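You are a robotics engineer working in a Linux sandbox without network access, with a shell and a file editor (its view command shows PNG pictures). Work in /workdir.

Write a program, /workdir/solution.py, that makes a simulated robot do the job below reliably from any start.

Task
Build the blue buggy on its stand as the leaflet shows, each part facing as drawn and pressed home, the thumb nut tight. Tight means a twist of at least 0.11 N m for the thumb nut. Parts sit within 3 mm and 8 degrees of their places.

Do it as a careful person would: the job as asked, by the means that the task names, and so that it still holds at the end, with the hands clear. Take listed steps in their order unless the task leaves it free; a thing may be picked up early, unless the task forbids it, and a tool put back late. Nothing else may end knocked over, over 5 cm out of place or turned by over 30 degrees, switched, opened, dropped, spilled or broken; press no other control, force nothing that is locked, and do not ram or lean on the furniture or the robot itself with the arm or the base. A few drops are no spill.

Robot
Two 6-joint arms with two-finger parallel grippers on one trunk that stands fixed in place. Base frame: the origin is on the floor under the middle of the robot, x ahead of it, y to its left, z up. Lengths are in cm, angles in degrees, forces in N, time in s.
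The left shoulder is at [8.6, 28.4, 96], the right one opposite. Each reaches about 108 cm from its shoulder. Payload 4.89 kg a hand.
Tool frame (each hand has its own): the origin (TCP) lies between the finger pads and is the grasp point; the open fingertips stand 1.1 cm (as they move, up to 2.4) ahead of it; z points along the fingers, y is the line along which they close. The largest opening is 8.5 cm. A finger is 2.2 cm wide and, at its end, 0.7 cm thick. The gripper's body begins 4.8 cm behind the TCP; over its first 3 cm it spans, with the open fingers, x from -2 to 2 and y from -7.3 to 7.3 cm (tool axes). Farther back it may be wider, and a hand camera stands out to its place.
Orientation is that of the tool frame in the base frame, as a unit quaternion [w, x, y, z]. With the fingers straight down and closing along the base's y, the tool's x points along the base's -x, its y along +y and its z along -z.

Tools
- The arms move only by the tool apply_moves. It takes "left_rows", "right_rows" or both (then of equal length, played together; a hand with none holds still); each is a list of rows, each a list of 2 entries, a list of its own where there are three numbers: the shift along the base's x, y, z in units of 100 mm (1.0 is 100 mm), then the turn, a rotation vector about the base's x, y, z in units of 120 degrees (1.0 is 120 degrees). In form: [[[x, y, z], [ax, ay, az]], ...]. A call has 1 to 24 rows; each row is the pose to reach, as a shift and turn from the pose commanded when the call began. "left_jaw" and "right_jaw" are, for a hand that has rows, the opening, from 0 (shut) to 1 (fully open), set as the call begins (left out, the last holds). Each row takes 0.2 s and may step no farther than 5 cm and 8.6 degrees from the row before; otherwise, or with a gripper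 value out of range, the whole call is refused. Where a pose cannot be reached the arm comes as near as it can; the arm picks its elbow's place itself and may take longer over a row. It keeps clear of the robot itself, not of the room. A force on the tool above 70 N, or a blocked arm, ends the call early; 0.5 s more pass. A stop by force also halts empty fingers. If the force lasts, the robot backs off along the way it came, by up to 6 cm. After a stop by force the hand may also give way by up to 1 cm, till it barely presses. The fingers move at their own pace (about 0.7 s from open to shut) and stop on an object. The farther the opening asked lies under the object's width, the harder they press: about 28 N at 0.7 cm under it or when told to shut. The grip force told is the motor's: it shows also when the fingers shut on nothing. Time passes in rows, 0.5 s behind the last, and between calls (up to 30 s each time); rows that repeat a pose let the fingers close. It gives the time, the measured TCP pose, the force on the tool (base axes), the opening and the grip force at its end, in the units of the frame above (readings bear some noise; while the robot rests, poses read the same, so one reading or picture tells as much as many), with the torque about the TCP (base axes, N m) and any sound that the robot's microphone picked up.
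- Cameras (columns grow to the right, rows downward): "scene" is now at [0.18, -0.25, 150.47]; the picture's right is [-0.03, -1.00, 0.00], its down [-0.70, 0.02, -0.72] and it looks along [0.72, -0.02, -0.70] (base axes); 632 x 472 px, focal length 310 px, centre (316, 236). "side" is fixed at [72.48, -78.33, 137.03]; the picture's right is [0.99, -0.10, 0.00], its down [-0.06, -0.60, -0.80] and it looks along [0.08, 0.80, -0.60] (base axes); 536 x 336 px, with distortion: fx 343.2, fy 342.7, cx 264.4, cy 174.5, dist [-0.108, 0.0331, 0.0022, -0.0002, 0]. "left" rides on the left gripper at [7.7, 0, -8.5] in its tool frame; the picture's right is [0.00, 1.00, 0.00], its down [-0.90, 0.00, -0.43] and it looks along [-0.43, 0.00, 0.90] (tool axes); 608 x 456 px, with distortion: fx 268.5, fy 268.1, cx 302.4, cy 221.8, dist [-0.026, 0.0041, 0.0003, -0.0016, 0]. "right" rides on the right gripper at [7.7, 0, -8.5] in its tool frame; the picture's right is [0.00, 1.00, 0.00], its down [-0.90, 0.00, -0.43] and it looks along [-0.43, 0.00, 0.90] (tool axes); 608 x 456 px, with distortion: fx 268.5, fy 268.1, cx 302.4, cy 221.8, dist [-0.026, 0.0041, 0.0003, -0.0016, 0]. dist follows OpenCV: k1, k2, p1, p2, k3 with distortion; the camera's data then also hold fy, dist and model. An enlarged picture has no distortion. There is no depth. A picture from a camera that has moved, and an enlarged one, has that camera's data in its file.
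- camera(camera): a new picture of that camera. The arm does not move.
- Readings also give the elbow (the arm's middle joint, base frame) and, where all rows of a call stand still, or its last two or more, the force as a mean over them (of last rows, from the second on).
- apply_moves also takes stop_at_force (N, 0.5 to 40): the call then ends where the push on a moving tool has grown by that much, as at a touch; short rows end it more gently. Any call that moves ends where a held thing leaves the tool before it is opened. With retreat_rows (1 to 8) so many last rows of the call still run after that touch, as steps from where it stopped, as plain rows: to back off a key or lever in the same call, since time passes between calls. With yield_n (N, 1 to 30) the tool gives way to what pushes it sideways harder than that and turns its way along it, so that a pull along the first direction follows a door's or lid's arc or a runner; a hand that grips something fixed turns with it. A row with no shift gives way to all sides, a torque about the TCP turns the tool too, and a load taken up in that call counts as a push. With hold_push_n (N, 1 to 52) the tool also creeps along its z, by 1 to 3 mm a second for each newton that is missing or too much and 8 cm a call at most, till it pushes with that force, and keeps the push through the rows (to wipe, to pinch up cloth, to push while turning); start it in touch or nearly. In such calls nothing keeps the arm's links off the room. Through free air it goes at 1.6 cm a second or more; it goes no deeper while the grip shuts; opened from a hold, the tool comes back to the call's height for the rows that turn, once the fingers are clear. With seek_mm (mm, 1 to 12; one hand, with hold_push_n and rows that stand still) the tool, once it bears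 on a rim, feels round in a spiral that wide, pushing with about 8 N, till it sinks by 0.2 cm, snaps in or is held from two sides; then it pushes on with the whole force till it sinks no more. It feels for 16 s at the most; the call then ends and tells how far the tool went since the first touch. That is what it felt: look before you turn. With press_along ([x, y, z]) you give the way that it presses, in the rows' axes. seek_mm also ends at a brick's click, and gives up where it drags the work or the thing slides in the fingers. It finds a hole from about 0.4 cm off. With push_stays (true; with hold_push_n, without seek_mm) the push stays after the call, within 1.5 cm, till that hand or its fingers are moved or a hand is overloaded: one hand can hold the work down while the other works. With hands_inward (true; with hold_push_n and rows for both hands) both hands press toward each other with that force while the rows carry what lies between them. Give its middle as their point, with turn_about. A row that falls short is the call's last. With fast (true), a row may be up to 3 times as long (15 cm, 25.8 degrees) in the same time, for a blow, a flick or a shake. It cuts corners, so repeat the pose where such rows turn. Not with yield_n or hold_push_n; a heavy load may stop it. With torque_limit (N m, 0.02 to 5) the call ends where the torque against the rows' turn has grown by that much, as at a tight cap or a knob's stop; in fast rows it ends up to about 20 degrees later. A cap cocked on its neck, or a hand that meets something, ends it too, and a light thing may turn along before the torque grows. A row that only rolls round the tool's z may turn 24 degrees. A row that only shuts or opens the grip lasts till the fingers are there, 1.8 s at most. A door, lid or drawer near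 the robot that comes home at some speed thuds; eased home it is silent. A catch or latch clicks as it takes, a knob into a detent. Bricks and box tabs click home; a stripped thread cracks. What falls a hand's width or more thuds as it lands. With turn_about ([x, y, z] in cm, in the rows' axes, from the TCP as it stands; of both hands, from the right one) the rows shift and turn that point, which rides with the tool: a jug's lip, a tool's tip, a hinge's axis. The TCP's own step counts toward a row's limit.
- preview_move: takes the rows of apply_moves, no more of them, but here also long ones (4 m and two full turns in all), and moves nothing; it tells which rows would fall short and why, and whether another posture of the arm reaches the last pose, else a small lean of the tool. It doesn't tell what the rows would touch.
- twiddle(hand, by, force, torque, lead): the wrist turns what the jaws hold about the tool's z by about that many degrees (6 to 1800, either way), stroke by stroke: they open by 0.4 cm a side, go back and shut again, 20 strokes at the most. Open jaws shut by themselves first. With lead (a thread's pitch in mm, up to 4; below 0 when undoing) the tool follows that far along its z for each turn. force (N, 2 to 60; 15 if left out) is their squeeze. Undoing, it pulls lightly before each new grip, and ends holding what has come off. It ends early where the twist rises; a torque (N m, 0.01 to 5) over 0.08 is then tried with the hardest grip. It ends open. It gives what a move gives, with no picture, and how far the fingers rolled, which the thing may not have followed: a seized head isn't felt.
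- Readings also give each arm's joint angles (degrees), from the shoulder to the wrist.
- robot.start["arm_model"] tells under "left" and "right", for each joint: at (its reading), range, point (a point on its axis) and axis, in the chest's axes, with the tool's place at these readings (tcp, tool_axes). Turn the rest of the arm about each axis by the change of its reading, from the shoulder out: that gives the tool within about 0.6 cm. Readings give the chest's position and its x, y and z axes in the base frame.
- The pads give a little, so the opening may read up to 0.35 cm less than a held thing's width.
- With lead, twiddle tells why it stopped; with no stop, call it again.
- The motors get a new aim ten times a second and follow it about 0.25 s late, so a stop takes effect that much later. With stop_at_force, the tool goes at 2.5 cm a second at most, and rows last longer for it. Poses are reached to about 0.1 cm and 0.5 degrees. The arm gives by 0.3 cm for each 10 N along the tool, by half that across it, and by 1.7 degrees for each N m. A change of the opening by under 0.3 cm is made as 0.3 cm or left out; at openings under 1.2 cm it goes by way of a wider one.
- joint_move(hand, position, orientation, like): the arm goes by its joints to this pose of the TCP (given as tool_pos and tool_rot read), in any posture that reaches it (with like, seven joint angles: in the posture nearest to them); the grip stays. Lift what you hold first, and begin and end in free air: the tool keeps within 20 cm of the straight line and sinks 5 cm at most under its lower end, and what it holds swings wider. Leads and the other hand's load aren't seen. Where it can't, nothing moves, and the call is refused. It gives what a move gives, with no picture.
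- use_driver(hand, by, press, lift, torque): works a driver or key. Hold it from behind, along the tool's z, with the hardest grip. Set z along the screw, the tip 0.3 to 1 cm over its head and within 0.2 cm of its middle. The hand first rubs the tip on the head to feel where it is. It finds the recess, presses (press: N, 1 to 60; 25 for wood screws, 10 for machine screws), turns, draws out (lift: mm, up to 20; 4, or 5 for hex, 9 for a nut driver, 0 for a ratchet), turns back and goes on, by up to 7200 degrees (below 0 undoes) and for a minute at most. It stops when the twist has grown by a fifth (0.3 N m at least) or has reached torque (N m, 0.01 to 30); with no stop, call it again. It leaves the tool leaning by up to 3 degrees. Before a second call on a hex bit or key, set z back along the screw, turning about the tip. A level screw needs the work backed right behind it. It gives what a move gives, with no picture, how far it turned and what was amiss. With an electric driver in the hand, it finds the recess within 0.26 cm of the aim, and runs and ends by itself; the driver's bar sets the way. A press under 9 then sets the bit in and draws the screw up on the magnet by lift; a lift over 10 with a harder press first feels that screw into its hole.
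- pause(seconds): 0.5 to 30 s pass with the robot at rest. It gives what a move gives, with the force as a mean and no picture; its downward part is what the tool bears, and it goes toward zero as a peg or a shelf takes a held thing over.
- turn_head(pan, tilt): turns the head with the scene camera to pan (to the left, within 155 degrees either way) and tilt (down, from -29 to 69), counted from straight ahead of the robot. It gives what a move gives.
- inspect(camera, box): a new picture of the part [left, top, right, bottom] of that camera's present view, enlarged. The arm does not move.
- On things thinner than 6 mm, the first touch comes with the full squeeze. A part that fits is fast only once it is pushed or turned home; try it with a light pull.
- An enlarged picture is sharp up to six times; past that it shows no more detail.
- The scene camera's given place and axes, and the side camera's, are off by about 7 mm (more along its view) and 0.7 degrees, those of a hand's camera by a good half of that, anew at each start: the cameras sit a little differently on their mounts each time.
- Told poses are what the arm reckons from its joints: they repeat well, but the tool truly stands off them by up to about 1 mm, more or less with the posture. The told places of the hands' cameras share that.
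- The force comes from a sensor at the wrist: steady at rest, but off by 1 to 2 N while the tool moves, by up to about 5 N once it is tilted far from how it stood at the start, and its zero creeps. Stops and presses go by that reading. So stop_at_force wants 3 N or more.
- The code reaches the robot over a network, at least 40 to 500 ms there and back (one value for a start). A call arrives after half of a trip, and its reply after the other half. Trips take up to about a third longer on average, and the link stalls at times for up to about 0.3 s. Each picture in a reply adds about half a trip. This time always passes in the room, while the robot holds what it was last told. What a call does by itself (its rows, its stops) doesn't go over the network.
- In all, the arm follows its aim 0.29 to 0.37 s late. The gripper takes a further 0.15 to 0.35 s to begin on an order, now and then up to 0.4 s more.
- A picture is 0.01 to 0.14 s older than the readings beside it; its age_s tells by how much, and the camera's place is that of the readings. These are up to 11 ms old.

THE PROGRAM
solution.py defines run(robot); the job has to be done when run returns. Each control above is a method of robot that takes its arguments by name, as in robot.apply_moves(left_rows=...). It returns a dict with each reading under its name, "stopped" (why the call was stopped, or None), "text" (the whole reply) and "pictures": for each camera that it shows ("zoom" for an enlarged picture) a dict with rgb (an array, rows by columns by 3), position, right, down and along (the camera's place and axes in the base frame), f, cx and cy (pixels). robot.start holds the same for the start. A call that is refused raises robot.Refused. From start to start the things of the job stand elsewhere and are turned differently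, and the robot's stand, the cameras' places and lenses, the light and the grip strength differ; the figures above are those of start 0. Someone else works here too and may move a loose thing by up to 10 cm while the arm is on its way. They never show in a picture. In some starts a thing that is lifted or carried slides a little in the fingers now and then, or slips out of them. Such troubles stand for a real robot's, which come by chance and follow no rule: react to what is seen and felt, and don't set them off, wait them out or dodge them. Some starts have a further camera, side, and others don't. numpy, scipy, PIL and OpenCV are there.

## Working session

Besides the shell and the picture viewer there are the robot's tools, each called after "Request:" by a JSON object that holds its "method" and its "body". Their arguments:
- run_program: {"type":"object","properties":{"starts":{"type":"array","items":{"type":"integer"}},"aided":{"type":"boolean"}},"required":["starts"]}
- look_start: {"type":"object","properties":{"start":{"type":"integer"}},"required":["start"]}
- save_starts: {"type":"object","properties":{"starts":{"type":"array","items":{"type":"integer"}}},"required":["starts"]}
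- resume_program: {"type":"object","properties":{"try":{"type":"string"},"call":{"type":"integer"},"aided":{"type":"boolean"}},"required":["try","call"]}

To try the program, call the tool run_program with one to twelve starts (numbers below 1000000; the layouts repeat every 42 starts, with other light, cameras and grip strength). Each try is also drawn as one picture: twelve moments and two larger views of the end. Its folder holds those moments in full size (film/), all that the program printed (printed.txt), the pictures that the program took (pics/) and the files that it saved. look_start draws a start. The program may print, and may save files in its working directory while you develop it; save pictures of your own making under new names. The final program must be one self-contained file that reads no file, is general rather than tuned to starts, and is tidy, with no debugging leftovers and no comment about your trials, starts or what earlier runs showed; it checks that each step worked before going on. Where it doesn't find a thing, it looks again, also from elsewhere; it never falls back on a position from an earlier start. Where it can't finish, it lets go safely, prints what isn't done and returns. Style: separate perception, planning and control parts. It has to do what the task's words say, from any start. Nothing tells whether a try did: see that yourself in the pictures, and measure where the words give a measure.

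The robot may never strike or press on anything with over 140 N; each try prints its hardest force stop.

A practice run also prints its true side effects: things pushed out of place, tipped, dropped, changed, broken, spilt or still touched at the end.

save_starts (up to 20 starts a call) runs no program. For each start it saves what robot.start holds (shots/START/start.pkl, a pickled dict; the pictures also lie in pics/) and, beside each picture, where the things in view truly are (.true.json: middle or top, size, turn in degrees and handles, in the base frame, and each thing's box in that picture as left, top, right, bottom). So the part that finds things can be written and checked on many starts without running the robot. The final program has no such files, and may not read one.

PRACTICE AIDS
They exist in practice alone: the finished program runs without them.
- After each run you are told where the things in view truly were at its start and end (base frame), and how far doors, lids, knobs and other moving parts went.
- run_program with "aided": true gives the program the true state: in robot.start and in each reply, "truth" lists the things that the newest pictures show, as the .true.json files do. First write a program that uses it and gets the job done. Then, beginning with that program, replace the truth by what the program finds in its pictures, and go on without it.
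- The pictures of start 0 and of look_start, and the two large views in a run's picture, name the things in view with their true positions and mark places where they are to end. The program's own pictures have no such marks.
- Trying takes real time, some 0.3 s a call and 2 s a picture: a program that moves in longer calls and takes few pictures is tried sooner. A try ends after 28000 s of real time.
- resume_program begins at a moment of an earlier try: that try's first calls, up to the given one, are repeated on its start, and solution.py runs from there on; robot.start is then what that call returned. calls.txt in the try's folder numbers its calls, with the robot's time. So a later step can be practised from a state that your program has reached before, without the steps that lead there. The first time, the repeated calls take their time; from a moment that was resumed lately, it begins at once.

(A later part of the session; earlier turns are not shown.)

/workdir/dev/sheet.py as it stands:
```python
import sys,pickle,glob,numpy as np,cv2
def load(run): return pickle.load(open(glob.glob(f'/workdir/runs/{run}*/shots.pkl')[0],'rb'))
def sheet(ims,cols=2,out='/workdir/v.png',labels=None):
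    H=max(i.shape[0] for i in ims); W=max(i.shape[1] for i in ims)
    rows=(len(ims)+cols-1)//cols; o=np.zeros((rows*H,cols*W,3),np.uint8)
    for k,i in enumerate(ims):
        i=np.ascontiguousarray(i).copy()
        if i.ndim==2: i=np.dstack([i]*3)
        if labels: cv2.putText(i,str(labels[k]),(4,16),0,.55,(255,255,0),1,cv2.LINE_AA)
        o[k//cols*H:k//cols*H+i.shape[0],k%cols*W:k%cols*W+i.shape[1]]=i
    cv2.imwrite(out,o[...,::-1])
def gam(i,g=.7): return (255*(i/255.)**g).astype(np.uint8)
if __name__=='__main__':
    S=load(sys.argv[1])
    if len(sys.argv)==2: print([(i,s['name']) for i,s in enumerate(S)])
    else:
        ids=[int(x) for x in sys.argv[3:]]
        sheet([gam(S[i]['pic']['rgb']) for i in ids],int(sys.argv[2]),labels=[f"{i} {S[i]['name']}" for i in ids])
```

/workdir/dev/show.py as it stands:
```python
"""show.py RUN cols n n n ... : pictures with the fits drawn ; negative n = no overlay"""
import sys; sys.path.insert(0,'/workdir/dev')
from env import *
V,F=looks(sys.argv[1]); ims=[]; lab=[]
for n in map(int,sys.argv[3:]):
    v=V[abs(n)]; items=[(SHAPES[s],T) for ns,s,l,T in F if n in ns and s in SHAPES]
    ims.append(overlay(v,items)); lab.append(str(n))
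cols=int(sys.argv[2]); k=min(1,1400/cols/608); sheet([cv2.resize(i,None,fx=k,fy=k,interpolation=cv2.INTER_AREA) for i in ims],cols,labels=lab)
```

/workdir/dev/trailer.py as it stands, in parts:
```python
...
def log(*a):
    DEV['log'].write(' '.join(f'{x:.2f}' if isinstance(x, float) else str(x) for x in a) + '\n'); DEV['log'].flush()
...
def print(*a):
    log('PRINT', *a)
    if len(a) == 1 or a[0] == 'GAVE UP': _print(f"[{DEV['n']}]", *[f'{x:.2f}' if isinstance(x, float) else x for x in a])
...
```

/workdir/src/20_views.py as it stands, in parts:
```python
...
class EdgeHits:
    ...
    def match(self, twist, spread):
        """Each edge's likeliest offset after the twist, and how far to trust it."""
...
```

```bash
cd /workdir && cat src/40_control.py dev/trailer.py dev/build.py
```

```text
# ======================================================================================
# Control
# ======================================================================================

class Setback(Exception):
    """A step didn't go as planned."""


class Lost(Setback):
    """A search found nothing."""


class Link:
    """The robot's controls, its newest readings, and how many snaps it has heard."""

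    def __init__(self, robot):
        self.robot, self.readings, self.snaps = robot, dict(robot.start), 0

    def call(self, control, **arguments):
        try:
            reply = getattr(self.robot, control)(**arguments)
        except self.robot.Refused as refusal:
            raise Setback(f'{control} was refused: {refusal}') from refusal
        self.readings.update(reply)
        self.snaps += any(sound in str(reply.get('heard')) for sound in ('snap', 'click'))
        return reply

    def enlarge(self, name, box):
        return self.call('inspect', camera=name, box=box)['pictures']['zoom']


class Head:
    """The scene camera."""

    def __init__(self, link):
        self.link, self.camera = link, Camera(link.readings['pictures']['scene'])
        self.told = None

    def face(self, pan, tilt):
        """Turns the head and takes in all that it sees."""
        self.link.call('turn_head', pan=pan, tilt=tilt)
        view = View(self.link.call('camera', camera='scene')['pictures']['scene'], self.camera)
        self.told = view.told
        return view

    def look(self, point, half):
        box = self.camera.box_around(self.told, point, half)
        return View(self.link.enlarge('scene', box), self.camera)


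class Hand:
    """One arm with its gripper and camera.

    Its pose is where the tool is measured to be; its aim is where it was last told to be.
    """

    GIVE, EMPTY = 0.045, 0.5

    def __init__(self, link, side):
        start = link.readings
        chest = pose(start['chest position'], squared(start['chest axes']))
        self.link, self.side = link, side
        self.arm = Kinematics(start['arm_model'][side], chest)
        self.camera = Camera(start['pictures'][side])
        self.pose = self.aim = self._told_pose()
        self.mount = inverse(self.pose) @ told_pose(start['pictures'][side])
        self.parking = pose((52, 47 * SIDES[side], 106), DOWN)
        self.load = self.grip = None

    def _told_pose(self):
        w, *vector = self.link.readings[f'{self.side}_tool_rot']
        return pose(self.link.readings[f'{self.side}_tool_pos'],
                    Rotation.from_quat([*vector, w]).as_matrix())

    @property
    def gap(self):
        return float(np.clip(self.link.readings[f'{self.side}_finger_gap'], 0, FULL_OPENING))

    @property
    def force(self):
        return np.array(self.link.readings[f'{self.side}_ft_force'])

    def short_of(self, goal, way):
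        return (goal - self.pose)[:3, 3] @ way

    def rows(self, poses):
        twists = [twist_between(self.aim, p) for p in poses]
        return {f'{self.side}_rows': [[list(t[:3] / 10), list(np.degrees(t[3:]) / 120)]
                                      for t in twists]}

    def arrive(self, path, stopped):
        """Takes in the readings after a move; a stop leaves the aim at the tool, or beside it."""
        self.pose = self._told_pose()
        if not stopped:
            self.aim = path[-1]
        elif "row's line" in stopped:
            way = unit((path[-1] - path[0])[:3, 3])
            self.aim = shifted(path[-1], -way * self.short_of(path[-1], way))
        else:
            self.aim = self.pose

    def _play(self, poses, gap=None, **options):
        if gap is not None:
            options[f'{self.side}_jaw'] = float(min(gap / FULL_OPENING, 1))
        reply = self.link.call('apply_moves', **self.rows(poses), **options)
        self.arrive([self.aim, *poses], reply['stopped'])
        if gap is None:
            self.check_load()
        return reply

    def check_load(self):
        if self.load and self.gap < self.EMPTY:
            raise Setback('it has slipped out of the fingers')

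    def follow(self, path, gap=None, **options):
        """Moves through free air."""
        while path:
            near = list(itertools.takewhile(lambda p: apart(self.aim, p)[1] < 90, path[:24]))
            reply = self._play(near, gap, **options)
            distance, degrees = apart(self.pose, near[-1])
            miss = twist_between(self.aim, self.pose)
            self.aim = twisted(self.aim, miss * (0.8 if distance > 0.2 or degrees > 1 else 0.3))
            if reply['stopped'] or distance > 0.8 or degrees > 4:
                raise Setback(f'the {self.side} arm fell short ({reply["stopped"]})')
            path, gap = path[len(near):], None

    def glide(self, goal):
        self.follow(straight_path(self.aim, goal, 0.8))

    def feel(self, goal, force=5, step=0.4):
        """Moves slowly, till it meets something; gives the distance that is left."""
        path = straight_path(self.aim, goal, step)
        while path:
            if self._play(path[:24], stop_at_force=force)['stopped']:
                break
            path = path[24:]
        return apart(self.pose, goal)[0]

    def push(self, way, distance, force):
        """Moves straight on from where the tool stands, till it's held up by the force."""
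        self.feel(shifted(pose(self.pose[:3, 3], self.aim[:3, :3]), distance * way), force, 0.12)

    def set_gap(self, gap):
        self._play([self.aim], gap)

    def seek(self, way, width):
        """Feels round for an opening, in a spiral some mm wide, with a light push."""
        before = self.force
        reply = self._play([self.aim] * 2, hold_push_n=8, press_along=list(way), seek_mm=width)
        if not reply['stopped']:
            self.aim = shifted(self.pose, self.GIVE * (before - self.force))

    def screw(self, degrees, pitch, torque):
        """Turns what the fingers stand round; gives whether the twist rose to the torque."""
        reply = self.link.call('twiddle', hand=self.side, by=degrees, force=20, torque=torque,
                               lead=pitch)
        self.pose = self.aim = self._told_pose()
        return 'torque asked' in str(reply['stopped'])

    def look(self, point, half):
        box = self.camera.box_around(self.pose @ self.mount, point, half)
        view = View(self.link.enlarge(self.side, box), self.camera)
        self.pose = view.told @ inverse(self.mount)
        view.blockers.append((gripper_shape(round(self.gap, 1)), self.pose))
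        return view

    def outline(self, gap):
        """Points on the hand, at its present opening and at another, and on its load."""
        points = [all_gripper_points(self.gap), all_gripper_points(self.gap if gap is None else gap)]
        if self.load:
            points.append(apply(self.grip, self.load.shape.skin_points[:300]))
        return np.concatenate(points)


class Arms:
    """Moves the two hands about, one at a time, with the other one parked."""

    def __init__(self, link, world):
        self.link, self.world = link, world
        self.hands = {side: Hand(link, side) for side in SIDES}

    def park(self, hand):
        if apart(hand.pose, hand.parking)[0] < 1:
            return
        if self.world.edge is None:
            hand.follow(thinned(hand.arm, next(crossings(hand.arm, hand.aim, hand.parking))))
        else:
            self.join(hand, hand.parking, None if hand.load else FULL_OPENING)

    def park_both(self):
        for hand in self.hands.values():
            self.park(hand)

    def press(self, pushes, force):
        """Drives hands on, each along a way and by some play, till the force is reached; eases off."""
        paths = {}
        for hand, way, play in pushes:
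            start = pose(hand.pose[:3, 3], hand.aim[:3, :3])
            reach = play + 0.3 + 1.3 * hand.GIVE * force
            paths[hand] = [shifted(start, way * gone) for gone in np.linspace(0, reach, 24)]
        if not self._play_together(paths, stop_at_force=force):
            self._play_together({hand: [hand.pose] for hand in paths})
        for hand in paths:
            hand.check_load()

    def _play_together(self, paths, **options):
        for hand, path in paths.items():
            options.update(hand.rows(path))
        stopped = self.link.call('apply_moves', **options)['stopped']
        for hand, path in paths.items():
            hand.arrive(path, stopped)
        return stopped

    def other(self, hand):
        return next(other for other in self.hands.values() if other is not hand)

    def travel(self, hand, goal, gap=None):
        self.park(self.other(hand))
        self.join(hand, goal, gap)

    def join(self, hand, goal, gap=None):
        """Moves a hand on its own side of the buggy, leaving the other one where it is."""
        legs = plan_route(hand.arm, Relief(self.world, hand.load), hand.aim, goal, hand.outline(gap))
        if legs is None:
            raise Setback(f'the {hand.side} arm has no way to go')
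        lift, crossing, descent = legs
        hand.follow(lift)
        hand.follow(crossing, gap)
        if gap is not None and abs(hand.gap - gap) > 0.35:
            hand.set_gap(gap)
        hand.follow(descent, stop_at_force=10)


# ---------------- development trailer ----------------
import pickle, time, traceback, base64, zlib, sys
np.set_printoptions(precision=2, suppress=True, linewidth=200)
DEV = dict(n=FIRST_CALL, looks=[], builder=None, log=open('log.txt', 'w'), t0=time.time(), truth=None)
def log(*a):
    DEV['log'].write(' '.join(f'{x:.2f}' if isinstance(x, float) else str(x) for x in a) + '\n'); DEV['log'].flush()
_print = print
def print(*a):
    log('PRINT', *a)
    if len(a) == 1 or a[0] == 'GAVE UP': _print(f"[{DEV['n']}]", *[f'{x:.2f}' if isinstance(x, float) else x for x in a])
_call = Link.call
def call(self, control, **k):
    DEV['n'] += 1
    r = _call(self, control, **k)
    if r.get('truth'): DEV['truth'] = r['truth']
    sides = [k['hand']] if 'hand' in k else [x for x in SIDES if x + '_rows' in k]
    opts = {a: (len(b) if a.endswith('rows') else np.round(b, 2).tolist() if not isinstance(b, str) else b) for a, b in k.items()}
    s = f"#{DEV['n']} {r.get('clock')} {control} {opts}"
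    for side in sides: s += f" -> {r[side + '_tool_pos']} F{r[side + '_ft_force']} gap {r[side + '_finger_gap']}"
    known = ('clock', 'left_', 'right_', 'chest', 'head pan', 'truth', 'stopped', 'right joints', 'left joints')
    extra = [l for l in r['text'].split('\n') if l.strip() and not l.startswith(known)]
    log(s, 'STOPPED ' + str(r['stopped']) if r['stopped'] else '', ' | '.join(extra)[:600] if control not in ('inspect', 'camera') else '')
    return r
Link.call = call
def snapshot():
    b = DEV['builder']; w = b.world
    return dict(chassis=w.chassis.pose, stand=w.stand.pose, cards={s: c.pose for s, c in w.cards.items()}, level=w.level, edge=w.edge, bare=w.bare_places,
                parts=[(p.pose, p.fitted, p.doubtful) for p in w.parts], head=(b.scout.head.told, b.scout.head.camera.error, b.scout.head.camera.white),
                hands={s: (h.camera.error, h.camera.white, h.mount) for s, h in b.arms.hands.items()}, start=DEV['start'])
def wrap_look(cls):
    f = cls.look
    def look(self, point, half):
        v = f(self, point, half); v.n = DEV['n']
        DEV['looks'].append(dict(n=v.n, side=getattr(self, 'side', 'scene'), told=v.told, focal=v.focal, centre=v.centre, gap=getattr(self, 'gap', None), tool=getattr(self, 'pose', None),
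                                 grip=getattr(self, 'grip', None), load=self.load.slot.name if getattr(self, 'load', None) else None, state=snapshot(), truth=DEV['truth']))
        return v
    cls.look = look
wrap_look(Hand); wrap_look(Head)
FITS = []
_judge = judge
def shape_name(shape):
    return next((s.name.split()[-1] for s in SLOTS if s.kind.shape is shape), 'chassis' if shape is CHASSIS else 'card')
def note(label, views, shape, fit, before=None):
    FITS.append(([v.n for v in views if hasattr(v, 'n')], shape_name(shape), label, fit.pose))
    d = '' if before is None else twist_between(before, fit.pose) * [1, 1, 1, 57.3, 57.3, 57.3]
    log('   FIT', label, shape_name(shape), FITS[-1][0], f'e{fit.edges:.2f} p{fit.paint:.2f} n{fit.seen}', apply(fit.pose, shape.middle), 'up', fit.pose[2, :3], d)
def judge(views, shape, where, *a, **k):
    fit = _judge(views, shape, where, *a, **k)
    caller = sys._getframe(1)
    if caller.f_code.co_name == '<genexpr>' and 'part' in caller.f_locals: note('_check', views, shape, fit, where)
    if 'self' in caller.f_locals and isinstance(caller.f_locals['self'], (Carrier, Fitter, Scout)): note(caller.f_code.co_name, views, shape, fit, where)
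    return fit
def wrap_fit(name, get):
    f = globals()[name]
    def g(*a):
        views, shape, before = get(*a); fit = f(*a); note(name, views, shape, fit, before); return fit
    globals()[name] = g
wrap_fit('find_near', lambda v, p, w: (v, p.shape, p.pose))
wrap_fit('track_chassis', lambda v, w, r: (v, CHASSIS, w.chassis.pose))
wrap_fit('fit_card', lambda v, p, w: (v, p.shape, p.pose))
wrap_fit('find_chassis', lambda v, *a: ([v], CHASSIS, None))
wrap_fit('find_in_hand', lambda v, p, t, g, o: ([v], p.shape, t @ g))
_misfit = misfit
def misfit(part, chassis, where):
    r = _misfit(part, chassis, where); local = part.kind.nearest_twin(inverse(chassis) @ where, part.slot.place)
    if r[1] < 3: log('   MISFIT', part.slot.name, np.array(r), twist_between(part.slot.place, local) * [1, 1, 1, 57.3, 57.3, 57.3])
    return r
_pick = GraspPlanner.pick
def pick(self, part):
    k = _pick(self, part)
    log('   PICK', part.slot.name, k and f'{k.side} cost {k.cost:.1f} hold {k.hold.costs:.1f} w {k.hold.widths:.2f} open {k.opening:.1f} tilt {tilt(k.twin @ k.hold.poses):.0f} at {k.hold.poses[:3, 3]}'); return k
GraspPlanner.pick = pick
_place = GraspPlanner.place
def place(self, side, part, grip, gap):
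    r = _place(self, side, part, grip, gap)
    log('   PLACE', r and f'slot={r[1]} {r[0][:3, 3]} up {r[0][2, :3]} tilt {tilt(r[0] @ inverse(grip)):.0f}'); return r
GraspPlanner.place = place
_locate = Scout.locate
def locate(self, part, *a):
    log('== locate', part.slot.name); return _locate(self, part, *a)
Scout.locate = locate
_install = Builder.install
def install(self, part):
    if part.fitted: return
    pickle.dump(snapshot(), open(f"state_{DEV['n']}.pkl", 'wb'))
    if STOP_AT and part.slot.name == STOP_AT: raise Setback('dev stop')
    log('===== install', part.slot.name, 'from call', DEV['n'], 'real', int(time.time() - DEV['t0']))
    try: _install(self, part)
    except Setback as e:
        print('GAVE UP', e)
        if self.world.chassis.doubtful: raise
Builder.install = install
_init = Builder.__init__
def init(self, robot):
    state = STATE and pickle.loads(zlib.decompress(base64.b64decode(STATE)))
    if state:
        class Resumed:
            start = {**state['start'], **{k: v for k, v in robot.start.items() if k != 'pictures'}}
            def __getattr__(s, n): return getattr(robot, n)
        for p in Resumed.start['pictures'].values(): p['rgb'] = np.zeros(p['shape'])
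        _init(self, Resumed()); w = self.world
        w.chassis.pose, w.stand.pose, w.level, w.edge, w.bare_places = (state[k] for k in ('chassis', 'stand', 'level', 'edge', 'bare'))
        for s, c in w.cards.items(): c.pose = state['cards'][s]
        for p, v in zip(w.parts, state['parts']): p.pose, p.fitted, p.doubtful = v
        h = self.scout.head; h.told, h.camera.error, h.camera.white = state['head']
        for s, h in self.arms.hands.items(): h.camera.error, h.camera.white, h.mount = state['hands'][s]
        self.scout.survey = lambda: None
    else: _init(self, robot)
    st = state['start'] if state else robot.start
    DEV['start'] = {**{k: st[k] for k in ('arm_model', 'chest position', 'chest axes')},
                    'pictures': {n: {**{k: v for k, v in p.items() if k != 'rgb'}, 'shape': p['rgb'].shape} for n, p in st['pictures'].items()}}
    DEV['builder'] = self
Builder.__init__ = init
_run = run
def run(robot):
    try: (EXPERIMENT or _run)(robot)
    except Exception: print(traceback.format_exc()[-900:])
    pickle.dump((DEV['looks'], FITS), open('looks.pkl', 'wb'))
    _print('calls', DEV['n'], 'pictures', len(DEV['looks']), 'real', int(time.time() - DEV['t0']))
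"""build.py [final] [state=path] [stop=name] [exp=file]"""
import sys,glob,base64,zlib
a=dict((x.split('=',1)+[''])[:2] for x in sys.argv[1:])
s=''.join(open(f).read() for f in sorted(glob.glob('/workdir/src/*.py')))
if 'final' in a: s=''.join(l for l in s.splitlines(True) if '#DEV' not in l)
else:
    st=base64.b64encode(zlib.compress(open(a['state'],'rb').read())).decode() if 'state' in a else None
    n=int(a['state'].split('_')[-1][:-4]) if st else 0
    s+=f'\nSTATE = {st!r}\nFIRST_CALL = {n}\nSTOP_AT = {a.get("stop")!r}\nEXPERIMENT = None\n'
    if 'exp' in a: s+=open(a['exp']).read()
    s+=open('/workdir/dev/trailer.py').read()
compile(s,'solution.py','exec'); open('/workdir/solution.py','w').write(s); print(len(s.split('\n')),'lines')
```

```bash
cd /workdir && cat dev/ev.sh dev/lg.sh; dev/ev.sh 021_start27 520 700 170 | cut -c1-190 | head -90
```

```text
#!/bin/bash
# ev.sh run from to [width]: only events
/workdir/dev/lg.sh $1 $2 $3 ${4:-190} | grep -E "FIT|PRINT|PICK|PLACE|STOP|heard|jaw: 0.0|==|seek|twiddle" | grep -v "None inspect"
#!/bin/bash
# lg.sh run from to : compact log between two call numbers
awk -v a=$2 -v b=$3 '/^#/{n=substr($1,2)+0} n>=a&&n<=b' /workdir/runs/$1/log.txt | sed -E "s/(left|right) joints allow a turn about the tool's z of: \[[^]]*\]( \| )?//; s/apply_moves //; s/'//g; s/_rows//; s/STOPPED (.{0,110}).*\| /STOP /; s/the force on the tool changed by as much as was asked.*/force/" | cut -c1-${4:-330}
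   FIT find_in_hand lamp [521] e0.76 p0.08 n210 [ 75.17 -14.1   77.4 ] up [ 0. -1.  0.] [-0.   -0.    0.   -0.01 -0.04  0.01]
#523 1260.8 {left: 7, stop_at_force: 3} -> [74.24, -14.34, 77.64] F[0.0, 1.1, -0.1] gap 1.73 STOPPED stopped in row 7 (left hand): force
== locate left lamp
   FIT find_near lamp [529, 531] e0.79 p0.66 n520 [ 75.35 -14.12  75.34] up [-0.   -0.98  0.2 ] [ 0.28 -0.06 -0.04 -3.25 10.82  0.23]
   PICK left lamp right cost 16.0 hold 2.2 w 1.73 open 3.2 tilt 48 at [ 0.04 -1.43  1.88]
   FIT pick lamp [533] e0.81 p0.46 n132 [ 75.35 -14.13  75.33] up [-0.   -0.98  0.2 ] [-0.01 -0.02 -0.01  0.05  0.01  0.11]
#536 1288.5 {right: 1, right_jaw: 0.0} -> [73.24, -14.74, 77.22] F[1.7, -1.1, -0.6] gap 1.76  
   FIT find_in_hand lamp [538] e0.73 p0.16 n123 [ 75.38 -14.16  78.84] up [-0.   -0.98  0.2 ] [ 0.03 -0.08  0.01  0.18  0.04  0.06]
   PLACE slot=True [69.84  3.84 81.  ] up [-0. -0.  1.] tilt 30
   FIT find_in_hand lamp [543] e0.75 p0.33 n94 [69.98  3.73 82.19] up [ 0. -0.  1.] [-0.01  0.01 -0.02 -0.02  0.02  0.02]
   FIT find_in_hand lamp [544] e0.76 p0.30 n94 [69.97  3.73 82.18] up [ 0. -0.  1.] [ 0.    0.   -0.02 -0.02  0.03  0.02]
   FIT _line_up chassis [544] e0.85 p0.56 n63 [78.46  0.05 80.58] up [ 0. -0.  1.] [-0.03 -0.11 -0.02 -0.01 -0.01  0.08]
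#546 1304.8 {right: 10, stop_at_force: 4} -> [70.03, 2.29, 84.0] F[1.2, 0.7, 0.6] gap 1.73 STOPPED stopped in row 4 (right hand): force
PRINT left lamp left 1.09
#547 1306.5 {right: 11, stop_at_force: 8} -> [69.99, 2.28, 83.99] F[0.9, 1.5, 1.5] gap 1.73 STOPPED stopped in row 5 (right hand): force
PRINT left lamp left after push 1.08
#548 1323.9 {right: 2, hold_push_n: 8, press_along: [-0.0, -0.0, -1.0], seek_mm: 2} -> [70.06, 2.27, 83.9] F[-1.0, 3.1, 6.1] gap 1.73  the right tool went since the first
PRINT left lamp left after seek 0.99
   FIT find_in_hand lamp [550] e0.78 p0.38 n98 [70.04  3.65 82.1 ] up [ 0. -0.  1.] [-0.    0.07 -0.01 -0.01 -0.03 -0.01]
   FIT _line_up chassis [550] e0.80 p0.59 n59 [78.48  0.13 80.6 ] up [ 0. -0.  1.] [-0.   -0.03 -0.   -0.   -0.    0.01]
#552 1328.1 {right: 9, stop_at_force: 4} -> [69.95, 2.22, 83.88] F[1.5, 2.0, -0.1] gap 1.73 STOPPED stopped in row 3 (right hand): force
PRINT left lamp left 0.95
#553 1329.9 {right: 10, stop_at_force: 8} -> [69.92, 2.21, 83.85] F[0.4, 1.1, 0.2] gap 1.73 STOPPED stopped in row 6 (right hand): force
PRINT left lamp left after push 0.92
#554 1347.3 {right: 2, hold_push_n: 8, press_along: [-0.0, -0.0, -1.0], seek_mm: 3} -> [70.02, 1.94, 83.47] F[-1.1, 1.5, 7.7] gap 1.73  the right tool went since the firs
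PRINT left lamp left after seek 0.54
#555 1350.9 {stop_at_force: 12, right: 24} -> [69.99, 1.94, 83.5] F[0.1, 1.7, 3.1] gap 1.73 STOPPED stopped in row 14 (right hand): force
PRINT left lamp force 12 False left 0.57
#556 1354.6 {stop_at_force: 16, right: 24} -> [69.97, 1.93, 83.47] F[-0.2, 1.6, 3.8] gap 1.73 STOPPED stopped in row 15 (right hand): force
PRINT left lamp force 16 False left 0.54
#557 1358.7 {stop_at_force: 20, right: 24} -> [69.97, 1.91, 83.46] F[0.1, 1.8, 3.8] gap 1.73 STOPPED stopped in row 17 (right hand): force
PRINT left lamp force 20 False left 0.53
#558 1362.8 {stop_at_force: 25, right: 24} -> [69.93, 1.9, 83.38] F[0.5, 2.2, 4.5] gap 1.73 STOPPED stopped in row 17 (right hand): force
PRINT left lamp force 25 False left 0.45
#559 1367.4 {stop_at_force: 32, right: 24} -> [69.86, 1.93, 83.26] F[0.5, 2.5, 3.2] gap 1.73 STOPPED stopped in row 19 (right hand): force
PRINT left lamp force 32 False left 0.33
   FIT find_in_hand lamp [560] e0.76 p0.28 n94 [69.82  3.34 80.75] up [0.01 0.03 1.  ] [-0.01 -0.09  0.01  0.02  0.01  0.12]
   MISFIT left lamp [0.37 0.48 1.94] [-0.06 -0.49  0.37  1.87 -0.39 -0.36]
   FIT track_chassis chassis [564, 567] e0.78 p0.79 n256 [78.5   0.11 80.61] up [0. 0. 1.] [ 0.03 -0.04  0.01  0.12 -0.21  0.4 ]
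   FIT _check lamp [564, 567] e0.68 p0.69 n460 [69.88  3.51 80.87] up [0.   0.06 1.  ] [0.07 0.15 0.12 1.53 0.28 1.32]
   FIT _check lamp [564, 567] e0.73 p0.71 n457 [69.88  3.55 80.88] up [-0.    0.13  0.99] [ 0.01 -0.26  0.51  7.23  0.46  0.84]
   MISFIT left lamp [0.52 0.18 7.29] [ 0.01 -0.26  0.51  7.24  0.31  0.81]
#570 1389.4 {left: 13, left_jaw: 0.0} -> [69.94, 3.36, 86.83] F[0.1, 0.6, -0.8] gap 0.0  
#572 1393.7 {left: 10, stop_at_force: 4} -> [69.98, 3.44, 84.62] F[0.0, 0.3, -0.1] gap 0.0 STOPPED stopped in row 10 (left hand): force
#573 1397.5 {stop_at_force: 12, left: 24} -> [70.05, 3.39, 84.62] F[-0.3, 0.6, 3.5] gap 0.0 STOPPED stopped in row 15 (left hand): force
PRINT left lamp force 12 False left 0.25
#574 1401.8 {stop_at_force: 16, left: 24} -> [70.13, 3.37, 84.61] F[0.6, 0.6, 4.1] gap 0.0 STOPPED stopped in row 18 (left hand): force
PRINT left lamp force 16 False left 0.24
#575 1406.2 {stop_at_force: 20, left: 24} -> [70.23, 3.32, 84.58] F[0.1, -0.7, 5.3] gap 0.0 STOPPED stopped in row 19 (left hand): force
PRINT left lamp force 20 False left 0.21
#576 1411.0 {stop_at_force: 25, left: 24} -> [70.37, 3.26, 84.55] F[-0.2, -0.2, 5.2] gap 0.0 STOPPED stopped in row 20 (left hand): force
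PRINT left lamp force 25 False left 0.18
#577 1416.2 {stop_at_force: 32, left: 24} -> [71.01, 2.92, 84.29] F[4.8, -4.5, 12.1] gap 0.0 STOPPED stopped in row 22 (left hand): force
PRINT left lamp force 32 False left -0.08
PRINT left lamp: the left arm fell short (None)
== locate left lamp
   FIT find_near lamp [581, 584] e0.81 p0.57 n757 [71.2   3.7  80.11] up [-0.97 -0.   -0.23] [  1.96   0.18  -1.49  -2.82 102.86   1.65]
   MISFIT left lamp [ -0.27   1.33 103.14] [  1.97  -0.22  -0.99   4.95 102.95  -4.08]
   PICK left lamp left cost 49.9 hold 5.9 w 2.85 open 3.4 tilt 33 at [-1.78  1.4  -0.62]
   FIT pick lamp [586] e0.81 p0.44 n349 [71.14  3.72 80.11] up [-0.97 -0.   -0.23] [-0.06  0.01 -0.01  0.07  0.12  0.05]
#589 1436.8 {left: 1, left_jaw: 0.0} -> [71.71, 5.09, 81.91] F[-0.8, -0.3, 0.1] gap 2.84  
   FIT find_in_hand lamp [591] e0.75 p0.18 n298 [71.93  3.64 83.41] up [-0.98  0.   -0.22] [-0.06  0.01 -0.05 -0.06 -0.44 -0.1 ]
   PLACE slot=False [ 78.23 -13.68  75.44] up [0. 1. 0.] tilt 60
   FIT find_in_hand lamp [596] e0.72 p0.43 n297 [ 78.2  -13.14  77.43] up [0. 1. 0.] [ 0.01 -0.   -0.02  0.11 -0.07 -0.16]
== locate left lamp
   FIT find_near lamp [605, 608] e0.77 p0.72 n429 [ 78.33 -13.33  74.93] up [0.02 0.42 0.91] [  0.12   0.09   0.07 -62.61 -17.63  -0.55]
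   PICK left lamp right cost 3.2 hold 0.3 w 1.73 open 3.2 tilt 25 at [0.04 0.6  1.94]
   FIT pick lamp [610] e0.79 p0.44 n173 [ 78.31 -13.35  74.93] up [0.01 0.42 0.91] [-0.02 -0.02 -0.   -0.04  0.16  0.01]
#613 1483.2 {right: 1, right_jaw: 0.0} -> [78.43, -13.89, 77.51] F[0.7, 1.9, -0.3] gap 1.73  
   FIT find_in_hand lamp [615] e0.56 p0.17 n156 [ 78.22 -13.26  78.43] up [0.01 0.6  0.8 ] [-0.1   0.05 -0.04 11.36  2.92  0.19]
PRINT left lamp: it has shifted in the fingers
#616 1486.7 {right: 1, right_jaw: 0.0} -> [78.38, -13.88, 81.01] F[0.4, 0.8, -0.9] gap 1.73  
== locate left lamp
   FIT find_near lamp [622, 625] e0.71 p0.69 n432 [ 78.38 -13.71  74.82] up [ 0.   -0.17  0.99] [  0.07  -0.05  -0.03 -44.69 -11.74   0.83]
   FIT find_near lamp [632, 635] e0.30 p0.00 n274 [ 90.04 -26.62  74.44] up [ 0.29 -0.73  0.62] [ -1.36   1.56  -0.03 -11.28  27.34  -6.83]
   FIT find_near lamp [637, 639] e0.23 p0.16 n403 [ 65.23 -21.98  77.13] up [-0.51 -0.4   0.76] [ -1.92   1.22   2.85 107.44 -12.35  26.19]
   FIT find_near lamp [644, 646] e0.22 p0.00 n344 [93.22 -2.13 75.28] up [-0.72 -0.06  0.69] [  -1.92   -0.1     0.67 -134.18    9.95  117.54]
   FIT find_near lamp [657, 660] e0.26 p0.46 n534 [60.74  9.56 75.59] up [ 0.72 -0.41  0.56] [  0.76   1.63   1.01 -96.39 -47.49  91.82]
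   FIT find_near lamp [662, 665] e0.66 p0.00 n74 [87.44 -6.17 76.13] up [-0.25 -0.28 -0.93] [ -1.97   1.75  -0.31 -77.06 -89.71 -12.84]
   FIT find_near lamp [676, 679] e0.81 p0.73 n587 [ 78.21 -13.02  75.34] up [0.01 0.98 0.2 ] [ 0.   -0.02  0.07 -0.04  0.58  0.14]
   PICK left lamp right cost 7.9 hold 0.7 w 1.73 open 2.3 tilt 49 at [0.04 1.49 1.38]
   FIT pick lamp [681] e0.77 p0.41 n128 [ 78.23 -13.03  75.31] up [0.01 0.98 0.2 ] [ 0.02 -0.01 -0.03  0.    0.07 -0.05]
#684 1610.3 {right: 1, right_jaw: 0.0} -> [78.65, -14.65, 77.18] F[0.7, 1.7, -0.7] gap 1.73  
   FIT find_in_hand lamp [686] e0.77 p0.11 n121 [ 78.24 -13.07  78.74] up [0.01 0.98 0.19] [ 0.08  0.03 -0.03 -0.02  0.1   0.09]
   PLACE slot=True [69.84  3.84 81.  ] up [-0. -0.  1.] tilt 30
   FIT find_in_hand lamp [690] e0.77 p0.33 n131 [69.85  4.03 82.  ] up [0.   0.38 0.92] [-0.    0.   -0.33 22.57  0.36  0.14]
PRINT left lamp: it has shifted in the fingers
#691 1621.7 {right: 1, right_jaw: 0.0} -> [69.79, 5.33, 84.35] F[0.0, -1.5, 0.6] gap 1.73  
#695 1634.7 {right: 18, stop_at_force: 3} -> [78.68, -14.62, 77.23] F[1.0, 1.9, 1.2] gap 1.73 STOPPED stopped in row 18 (right hand): force
== locate left lamp
```

```bash
cd /workdir && python3 dev/show.py 021_start27 3 -544 -550 -560 -564 -567 -581 >/dev/null 2>&1; dev/lg.sh 021_start27 543 556 260
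```

```text
#543 None inspect {camera: right, box: [244, 223, 368, 316]}  
   FIT find_in_hand lamp [543] e0.75 p0.33 n94 [69.98  3.73 82.19] up [ 0. -0.  1.] [-0.01  0.01 -0.02 -0.02  0.02  0.02]
#544 None inspect {camera: right, box: [214, 197, 393, 332]}  
   FIT find_in_hand lamp [544] e0.76 p0.30 n94 [69.97  3.73 82.18] up [ 0. -0.  1.] [ 0.    0.   -0.02 -0.02  0.03  0.02]
   FIT _line_up chassis [544] e0.85 p0.56 n63 [78.46  0.05 80.58] up [ 0. -0.  1.] [-0.03 -0.11 -0.02 -0.01 -0.01  0.08]
#545 1303.3 {right: 1} -> [70.03, 2.29, 84.01] F[0.8, 1.0, -0.2] gap 1.73  
#546 1304.8 {right: 10, stop_at_force: 4} -> [70.03, 2.29, 84.0] F[1.2, 0.7, 0.6] gap 1.73 STOPPED stopped in row 4 (right hand): force
PRINT left lamp left 1.09
#547 1306.5 {right: 11, stop_at_force: 8} -> [69.99, 2.28, 83.99] F[0.9, 1.5, 1.5] gap 1.73 STOPPED stopped in row 5 (right hand): force
PRINT left lamp left after push 1.08
#548 1323.9 {right: 2, hold_push_n: 8, press_along: [-0.0, -0.0, -1.0], seek_mm: 2} -> [70.06, 2.27, 83.9] F[-1.0, 3.1, 6.1] gap 1.73  the right tool went since the first touch: [0.07, 0.0, -0.1]
PRINT left lamp left after seek 0.99
#549 1325.1 {right: 2} -> [70.06, 2.25, 84.69] F[0.4, 1.4, -0.5] gap 1.73  
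#550 None inspect {camera: right, box: [213, 196, 393, 331]}  
   FIT find_in_hand lamp [550] e0.78 p0.38 n98 [70.04  3.65 82.1 ] up [ 0. -0.  1.] [-0.    0.07 -0.01 -0.01 -0.03 -0.01]
   FIT _line_up chassis [550] e0.80 p0.59 n59 [78.48  0.13 80.6 ] up [ 0. -0.  1.] [-0.   -0.03 -0.   -0.   -0.    0.01]
#551 1326.8 {right: 1} -> [69.94, 2.22, 83.93] F[1.2, 2.0, -0.1] gap 1.73  
#552 1328.1 {right: 9, stop_at_force: 4} -> [69.95, 2.22, 83.88] F[1.5, 2.0, -0.1] gap 1.73 STOPPED stopped in row 3 (right hand): force
PRINT left lamp left 0.95
#553 1329.9 {right: 10, stop_at_force: 8} -> [69.92, 2.21, 83.85] F[0.4, 1.1, 0.2] gap 1.73 STOPPED stopped in row 6 (right hand): force
PRINT left lamp left after push 0.92
#554 1347.3 {right: 2, hold_push_n: 8, press_along: [-0.0, -0.0, -1.0], seek_mm: 3} -> [70.02, 1.94, 83.47] F[-1.1, 1.5, 7.7] gap 1.73  the right tool went since the first touch: [0.08, -0.29, -0.34]
PRINT left lamp left after seek 0.54
#555 1350.9 {stop_at_force: 12, right: 24} -> [69.99, 1.94, 83.5] F[0.1, 1.7, 3.1] gap 1.73 STOPPED stopped in row 14 (right hand): force
PRINT left lamp force 12 False left 0.57
#556 1354.6 {stop_at_force: 16, right: 24} -> [69.97, 1.93, 83.47] F[-0.2, 1.6, 3.8] gap 1.73 STOPPED stopped in row 15 (right hand): force
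PRINT left lamp force 16 False left 0.54
```

View /workdir/v.png

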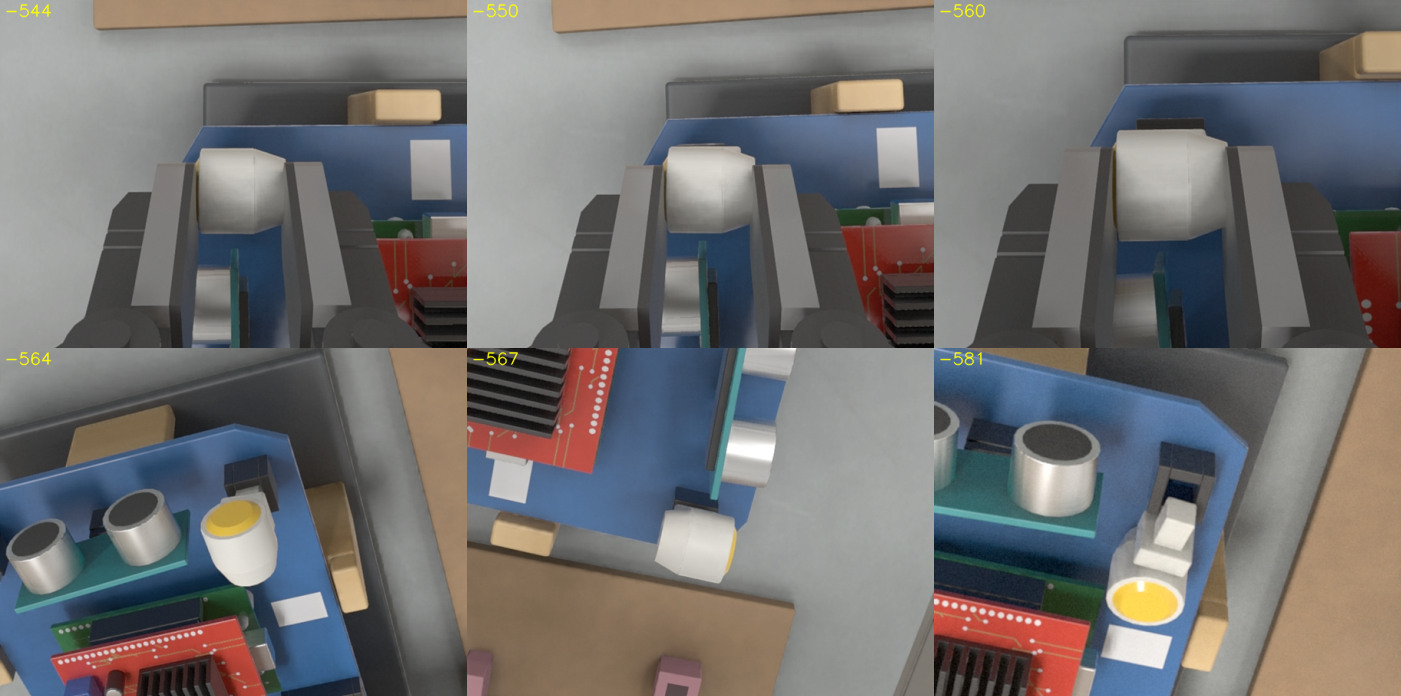

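```bash
cd /workdir && cat > dev/ins3.py <<'E'
import re,glob,sys,collections
D={'right motor':.68,'left motor':.68,'motor clamp':1.8,'thumb nut':1.0,'right wheel':.95,'left wheel':.95,'controller':.5,'driver shield':.6,'battery pack':1.2,'receiver':.6,'distance sensor':.6,'right lamp':.8,'left lamp':.8}
out=collections.defaultdict(list)
for pre in sys.argv[1:]:
  for f in sorted(glob.glob(f'/workdir/runs/{pre}_*/log.txt')):
    L=open(f).read().split('\n'); n=0
    for i,l in enumerate(L):
        if l.startswith('#'): n=l.split()[0]
        m=re.match(r'PRINT (.*) left (-?[\d.]+)$',l)
        if m and m[1] in D:
            v=float(m[2])-D[m[1]]; out[m[1]].append(round(v,2))
            if v>0.1: print(f.split('/')[-2],n,m[1],round(v,2))
for k,v in out.items():
    v=sorted(v); print(k,len(v),'max',v[-6:])
E
python3 dev/ins3.py 019 020 021
```

```text
019_start10 #591 left lamp 0.11
019_start2 #547 left lamp 0.2
020_start16 #447 receiver 0.13
020_start18 #444 receiver 0.18
021_start27 #420 receiver 0.12
021_start27 #546 left lamp 0.29
021_start27 #552 left lamp 0.15
021_start43 #313 driver shield 0.11
021_start49 #450 receiver 0.16
021_start50 #458 receiver 0.11
right motor 33 max [-0.64, -0.64, -0.64, -0.63, -0.63, -0.12]
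left motor 33 max [-0.65, -0.65, -0.65, -0.64, -0.63, -0.59]
motor clamp 33 max [-1.77, -1.76, -1.76, -1.75, -1.74, -1.72]
thumb nut 33 max [-0.46, -0.27, -0.14, -0.14, -0.08, -0.01]
right wheel 33 max [-0.83, -0.82, -0.82, -0.81, -0.8, 0.0]
left wheel 33 max [-0.82, -0.79, -0.79, -0.78, -0.22, -0.11]
controller 33 max [-0.39, -0.36, -0.36, -0.23, -0.01, 0.02]
driver shield 33 max [-0.03, -0.03, -0.02, 0.05, 0.1, 0.11]
battery pack 33 max [-0.14, -0.14, -0.13, -0.11, -0.09, -0.03]
receiver 33 max [0.1, 0.11, 0.12, 0.13, 0.16, 0.18]
distance sensor 31 max [0.01, 0.01, 0.02, 0.03, 0.03, 0.04]
right lamp 30 max [0.0, 0.0, 0.0, 0.06, 0.08, 0.1]
left lamp 34 max [0.06, 0.09, 0.11, 0.15, 0.2, 0.29]
```

```bash
cd /workdir && cat dev/r13.py dev/env.py dev/tr.py; cat src/30_kinematics.py | sed -n 85,152p
```

```text
from env import *
st=state_at('021_start61',482)['state']; w,pl=planner_of(st)
for p in w.parts[:11]: p.fitted=True; p.pose=w.goal(p)
print(len(holds_of(LAMP).costs), w.cards['right'].pose[:3,3]); t0=time.time()
p=w.parts[11]; relief=Relief(w,p); ahead=pl.onward(relief,p)[0]
for x,y in ((70,-7.6),(73,-7.6),(76,-7.6),(76,-8.3),(76,-9),(79,-7.8),(79,-8.7),(83,-8.5),(87,-8.3),(90,-8),(97,20),(100,-20),(93,0)):
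    out=[]
    for h in range(0,360,20):
        T=pose(np.array([x,y,w.level]),turn(Z,h))@rest_pose(p.shape,unit((0,-.98,.19)))
        if relief.sunk(apply(T,p.shape.skin_points[:300])+0.1*Z)>0.03 and x!=83: out.append('   .'); continue
        k=pl._cheapest_pick(relief,p,T,ahead); out.append('  --' if k is None else f'{k.cost:3.0f}'+('L' if k.hold.widths>2.5 else ' '))
    print(f'{x:3} {y:5}',*out,f'{time.time()-t0:.0f}s',flush=True)
import sys,os,glob,json,time,pickle; sys.path.insert(0,'/workdir/dev')
from sheet import *
for _f in sorted(glob.glob('/workdir/src/*.py')): exec(compile(open(_f).read(),_f,'exec'))
np.set_printoptions(precision=2,suppress=True,linewidth=200)
def overlay(v,items,col=(0,255,0),im=None):
    if im is None: im=gam(v.rgb.astype(np.uint8)).copy()
    for i,(sh,T) in enumerate(items):
        _,pts,_,w=sh.contour(apply(inverse(T),v.eye),1500); pts=apply(T,pts)
        if len(pts)==0: continue
        for (a,b) in v.project(pts[v.shows(pts,items[:i]+items[i+1:])]): cv2.circle(im,(int(a*16+8),int(b*16+8)),8,col,-1,cv2.LINE_AA,4)
    return im
KINDS={'motor':MOTOR,'clamp':CLAMP,'nut':NUT,'wheel':WHEEL,'controller':CONTROLLER,'shield':SHIELD,'pack':BATTERY,'receiver':RECEIVER,'sensor':SENSOR,'lamp':LAMP}
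RUNS=['009_start0','010_start6','010_start9','010_start15','010_start22']
def dataset(run):
    """views, chassis pose, [(name, hand, pose, views)]"""
    S=load(run); ch,errs=pickle.load(open(f'/workdir/dev/cal_{run}.pkl','rb')); P=pickle.load(open('/workdir/dev/poses.pkl','rb')); cams={}
    for s in S:
        if s['hand'] not in cams: cams[s['hand']]=Camera(s['pic']); cams[s['hand']].error=errs[s['hand']]
        s['v']=View(s['pic'],cams[s['hand']],[(gripper_shape(8.5),pose(*s['tool']))] if 'tool' in s else [])
    for h in cams: learn_white([s['v'] for s in S if s['hand']==h and s['name'][:2] in('ch','C','L','R')])
    L=[s for s in S if s['hand']!='scene' and s['name'][:2] not in('ch','ca')]
    return S,ch,[(L[i]['name'].split('_')[0],L[i]['hand'],P[run,i//3],[s['v'] for s in L[i:i+3]]) for i in range(0,len(L),3)],{'left':P[run,'lcard'],'right':P[run,'rcard']}
from PIL import Image
def looks(run):
    """the looks of a dev run as Views (with .n, .rec), and the fits"""
    d=f'/workdir/runs/{run}'; L,F=pickle.load(open(d+'/looks.pkl','rb'))
    files=sorted(glob.glob(d+'/pics/*_zoom.png'),key=lambda f:int(os.path.basename(f).split('_')[0]))[-len(L):]; out={}
    for rec,f in zip(L,files):
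        j=json.load(open(f[:-4]+'.json')); pic=dict(rgb=np.array(Image.open(f).convert('RGB')),f=rec['focal'],cx=rec['centre'][0]+.5,cy=rec['centre'][1]+.5,position=rec['told'][:3,3],right=rec['told'][:3,0],down=rec['told'][:3,1],along=rec['told'][:3,2])
        cam=Camera(pic); st=rec['state']
        cam.error,cam.white=(st['head'][1:] if rec['side']=='scene' else st['hands'][rec['side']][:2])
        v=View(pic,cam,[(gripper_shape(round(rec['gap'],1)),rec['tool'])] if rec['side']!='scene' else []); v.n=rec['n']; v.rec=rec; v.file=f; out[v.n]=v
    return out,F
def world_of(st):
    w=World(); w.chassis.pose,w.stand.pose,w.level,w.edge,w.bare_places=(st[k] for k in('chassis','stand','level','edge','bare'))
    for s,c in w.cards.items(): c.pose=st['cards'][s]
    for p,v in zip(w.parts,st['parts']): p.pose,p.fitted,p.doubtful=v
    return w
SHAPES={'chassis':CHASSIS,**{k:v.shape for k,v in KINDS.items()}}
def planner_of(st):
    w=world_of(st); s=st['start']; chest=pose(s['chest position'],squared(s['chest axes']))
    return w,GraspPlanner(w,{k:Kinematics(s['arm_model'][k],chest) for k in SIDES})
def state_at(run,n):
    d=f'/workdir/runs/{run}'; L,F=pickle.load(open(d+'/looks.pkl','rb'))
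    return min((r for r in L if r['n']>=n),key=lambda r:r['n'])
import json,glob
def truth(n):
    f=sorted(glob.glob(f'/workdir/shots/{n}/pics/*scene*.true.json'))
    d=json.load(open(f[0]))
    if isinstance(d,dict): d=next(v for v in d.values() if isinstance(v,list))
    return d
if __name__=='__main__':
  for n in range(28):
    out=[]
    for t in truth(n):
        nm=t.get('name'); p=t.get('centre')
        if p and any(k in nm for k in('lamp','sensor','receiver','nut','shield','battery','chassis')) and 'clamp' not in nm and (p[0]>90 or p[0]<66 or abs(p[1])>42 or 'chassis' in nm): out.append(f"{nm.split()[-1][:4]}({p[0]:.0f},{p[1]:.0f})")
    print(n,' '.join(out))
        self.roof = self._grow(self.grown[-1][::10, ::10].copy(), 5)

    @staticmethod
    def _grow(heights, cells):
        size = 2 * round(cells) + 1
        return cv2.dilate(heights, cv2.getStructuringElement(cv2.MORPH_ELLIPSE, (size, size)))

    def _raise(self, heights, corners, planes, solid):
        """Draws one convex solid."""
        low, high = (np.clip((end[:2] - self.corner) / self.CELL, 0, heights.shape).astype(int)
                     for end in (corners.min(0) - solid.rounding, corners.max(0) + solid.rounding + 0.1))
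        window = heights[low[0]:high[0], low[1]:high[1]]
        centres = self.corner + (grid(*map(np.arange, low, high)) + 0.5) * self.CELL
        slopes = np.where(abs(planes[:, 2]) < 1e-4, 1e-4, planes[:, 2])
        levels = -(centres @ planes[:, :2].T + planes[:, 3] - 0.02) / slopes
        top, bottom = levels[:, slopes > 0].min(1), levels[:, slopes < 0].max(1)
        np.maximum(window, np.where(top >= bottom, top, 0).reshape(window.shape), out=window)

    def _above(self, heights, points, cell):
        cells = ((points[..., :2] - self.corner) / cell).astype(np.int32)
        cells = np.clip(cells, 0, np.array(heights.shape, np.int32) - 1)
        return points[..., 2] > heights[cells[..., 0], cells[..., 1]]

    def sunk(self, points, level=0):
        """For each set of points, the share of them that lies within a margin of things."""
        return 1 - self._above(self.grown[level], points, self.CELL).mean(-1)

    def room(self, poses, points, least=0):
        """For each pose, how many of the margins the points that it carries keep."""
        kept = np.zeros(len(poses), int)
        for start in range(0, len(poses), 300):
            clear = np.arange(start, min(start + 300, len(poses)))
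            placed = apply(poses[clear].astype(np.float32), points.astype(np.float32))
            for level in range(least, len(self.grown)):
                above = self._above(self.grown[level], placed, self.CELL).all(1)
                clear, placed = clear[above], placed[above]
                kept[clear] = level + 1
        return kept

    def admits(self, arm, joints):
        """For rows of joint angles, whether the arm stays off the wall and above everything."""
        points = arm.forward(np.nan_to_num(joints))[1]
        return np.all(points[..., 1] < self.wall - ARM_RADIUS, axis=1) & \
            self._above(self.roof, points[:, 3:] - WRIST_RADIUS * Z, 10 * self.CELL).all(1)


def hull_points(solids, spacing):
    """Points along the solids' edges and over their faces."""
    points = []
    for solid in solids:
        for triangle in solid.corners[ConvexHull(solid.corners).simplices]:
            count = int(norm(triangle - np.roll(triangle, 1, 0)).max() / spacing * 2) + 1
            shares = grid(*[np.arange(count + 1) / count] * 2)
            shares = shares[shares.sum(1) < 1.001]
            points.append(np.c_[shares, 1 - shares.sum(1)] @ triangle)
    points = np.concatenate([solid.corners for solid in solids] + points)
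    first = np.unique(np.rint(points / spacing), axis=0, return_index=True)[1]
    return np.concatenate([solid.corners for solid in solids] + [points[first]])


@lru_cache(256)
def gripper_points(gap, sweep):
    """Points on the fingers, and on the rest of the hand, as it opens from a gap by a sweep."""
    return hull_points(finger_solids(gap, sweep), 0.4), hull_points(hand_solids(gap + sweep), 1.3)


def all_gripper_points(gap):
    return np.concatenate(gripper_points(round(float(gap), 1), 0))
```

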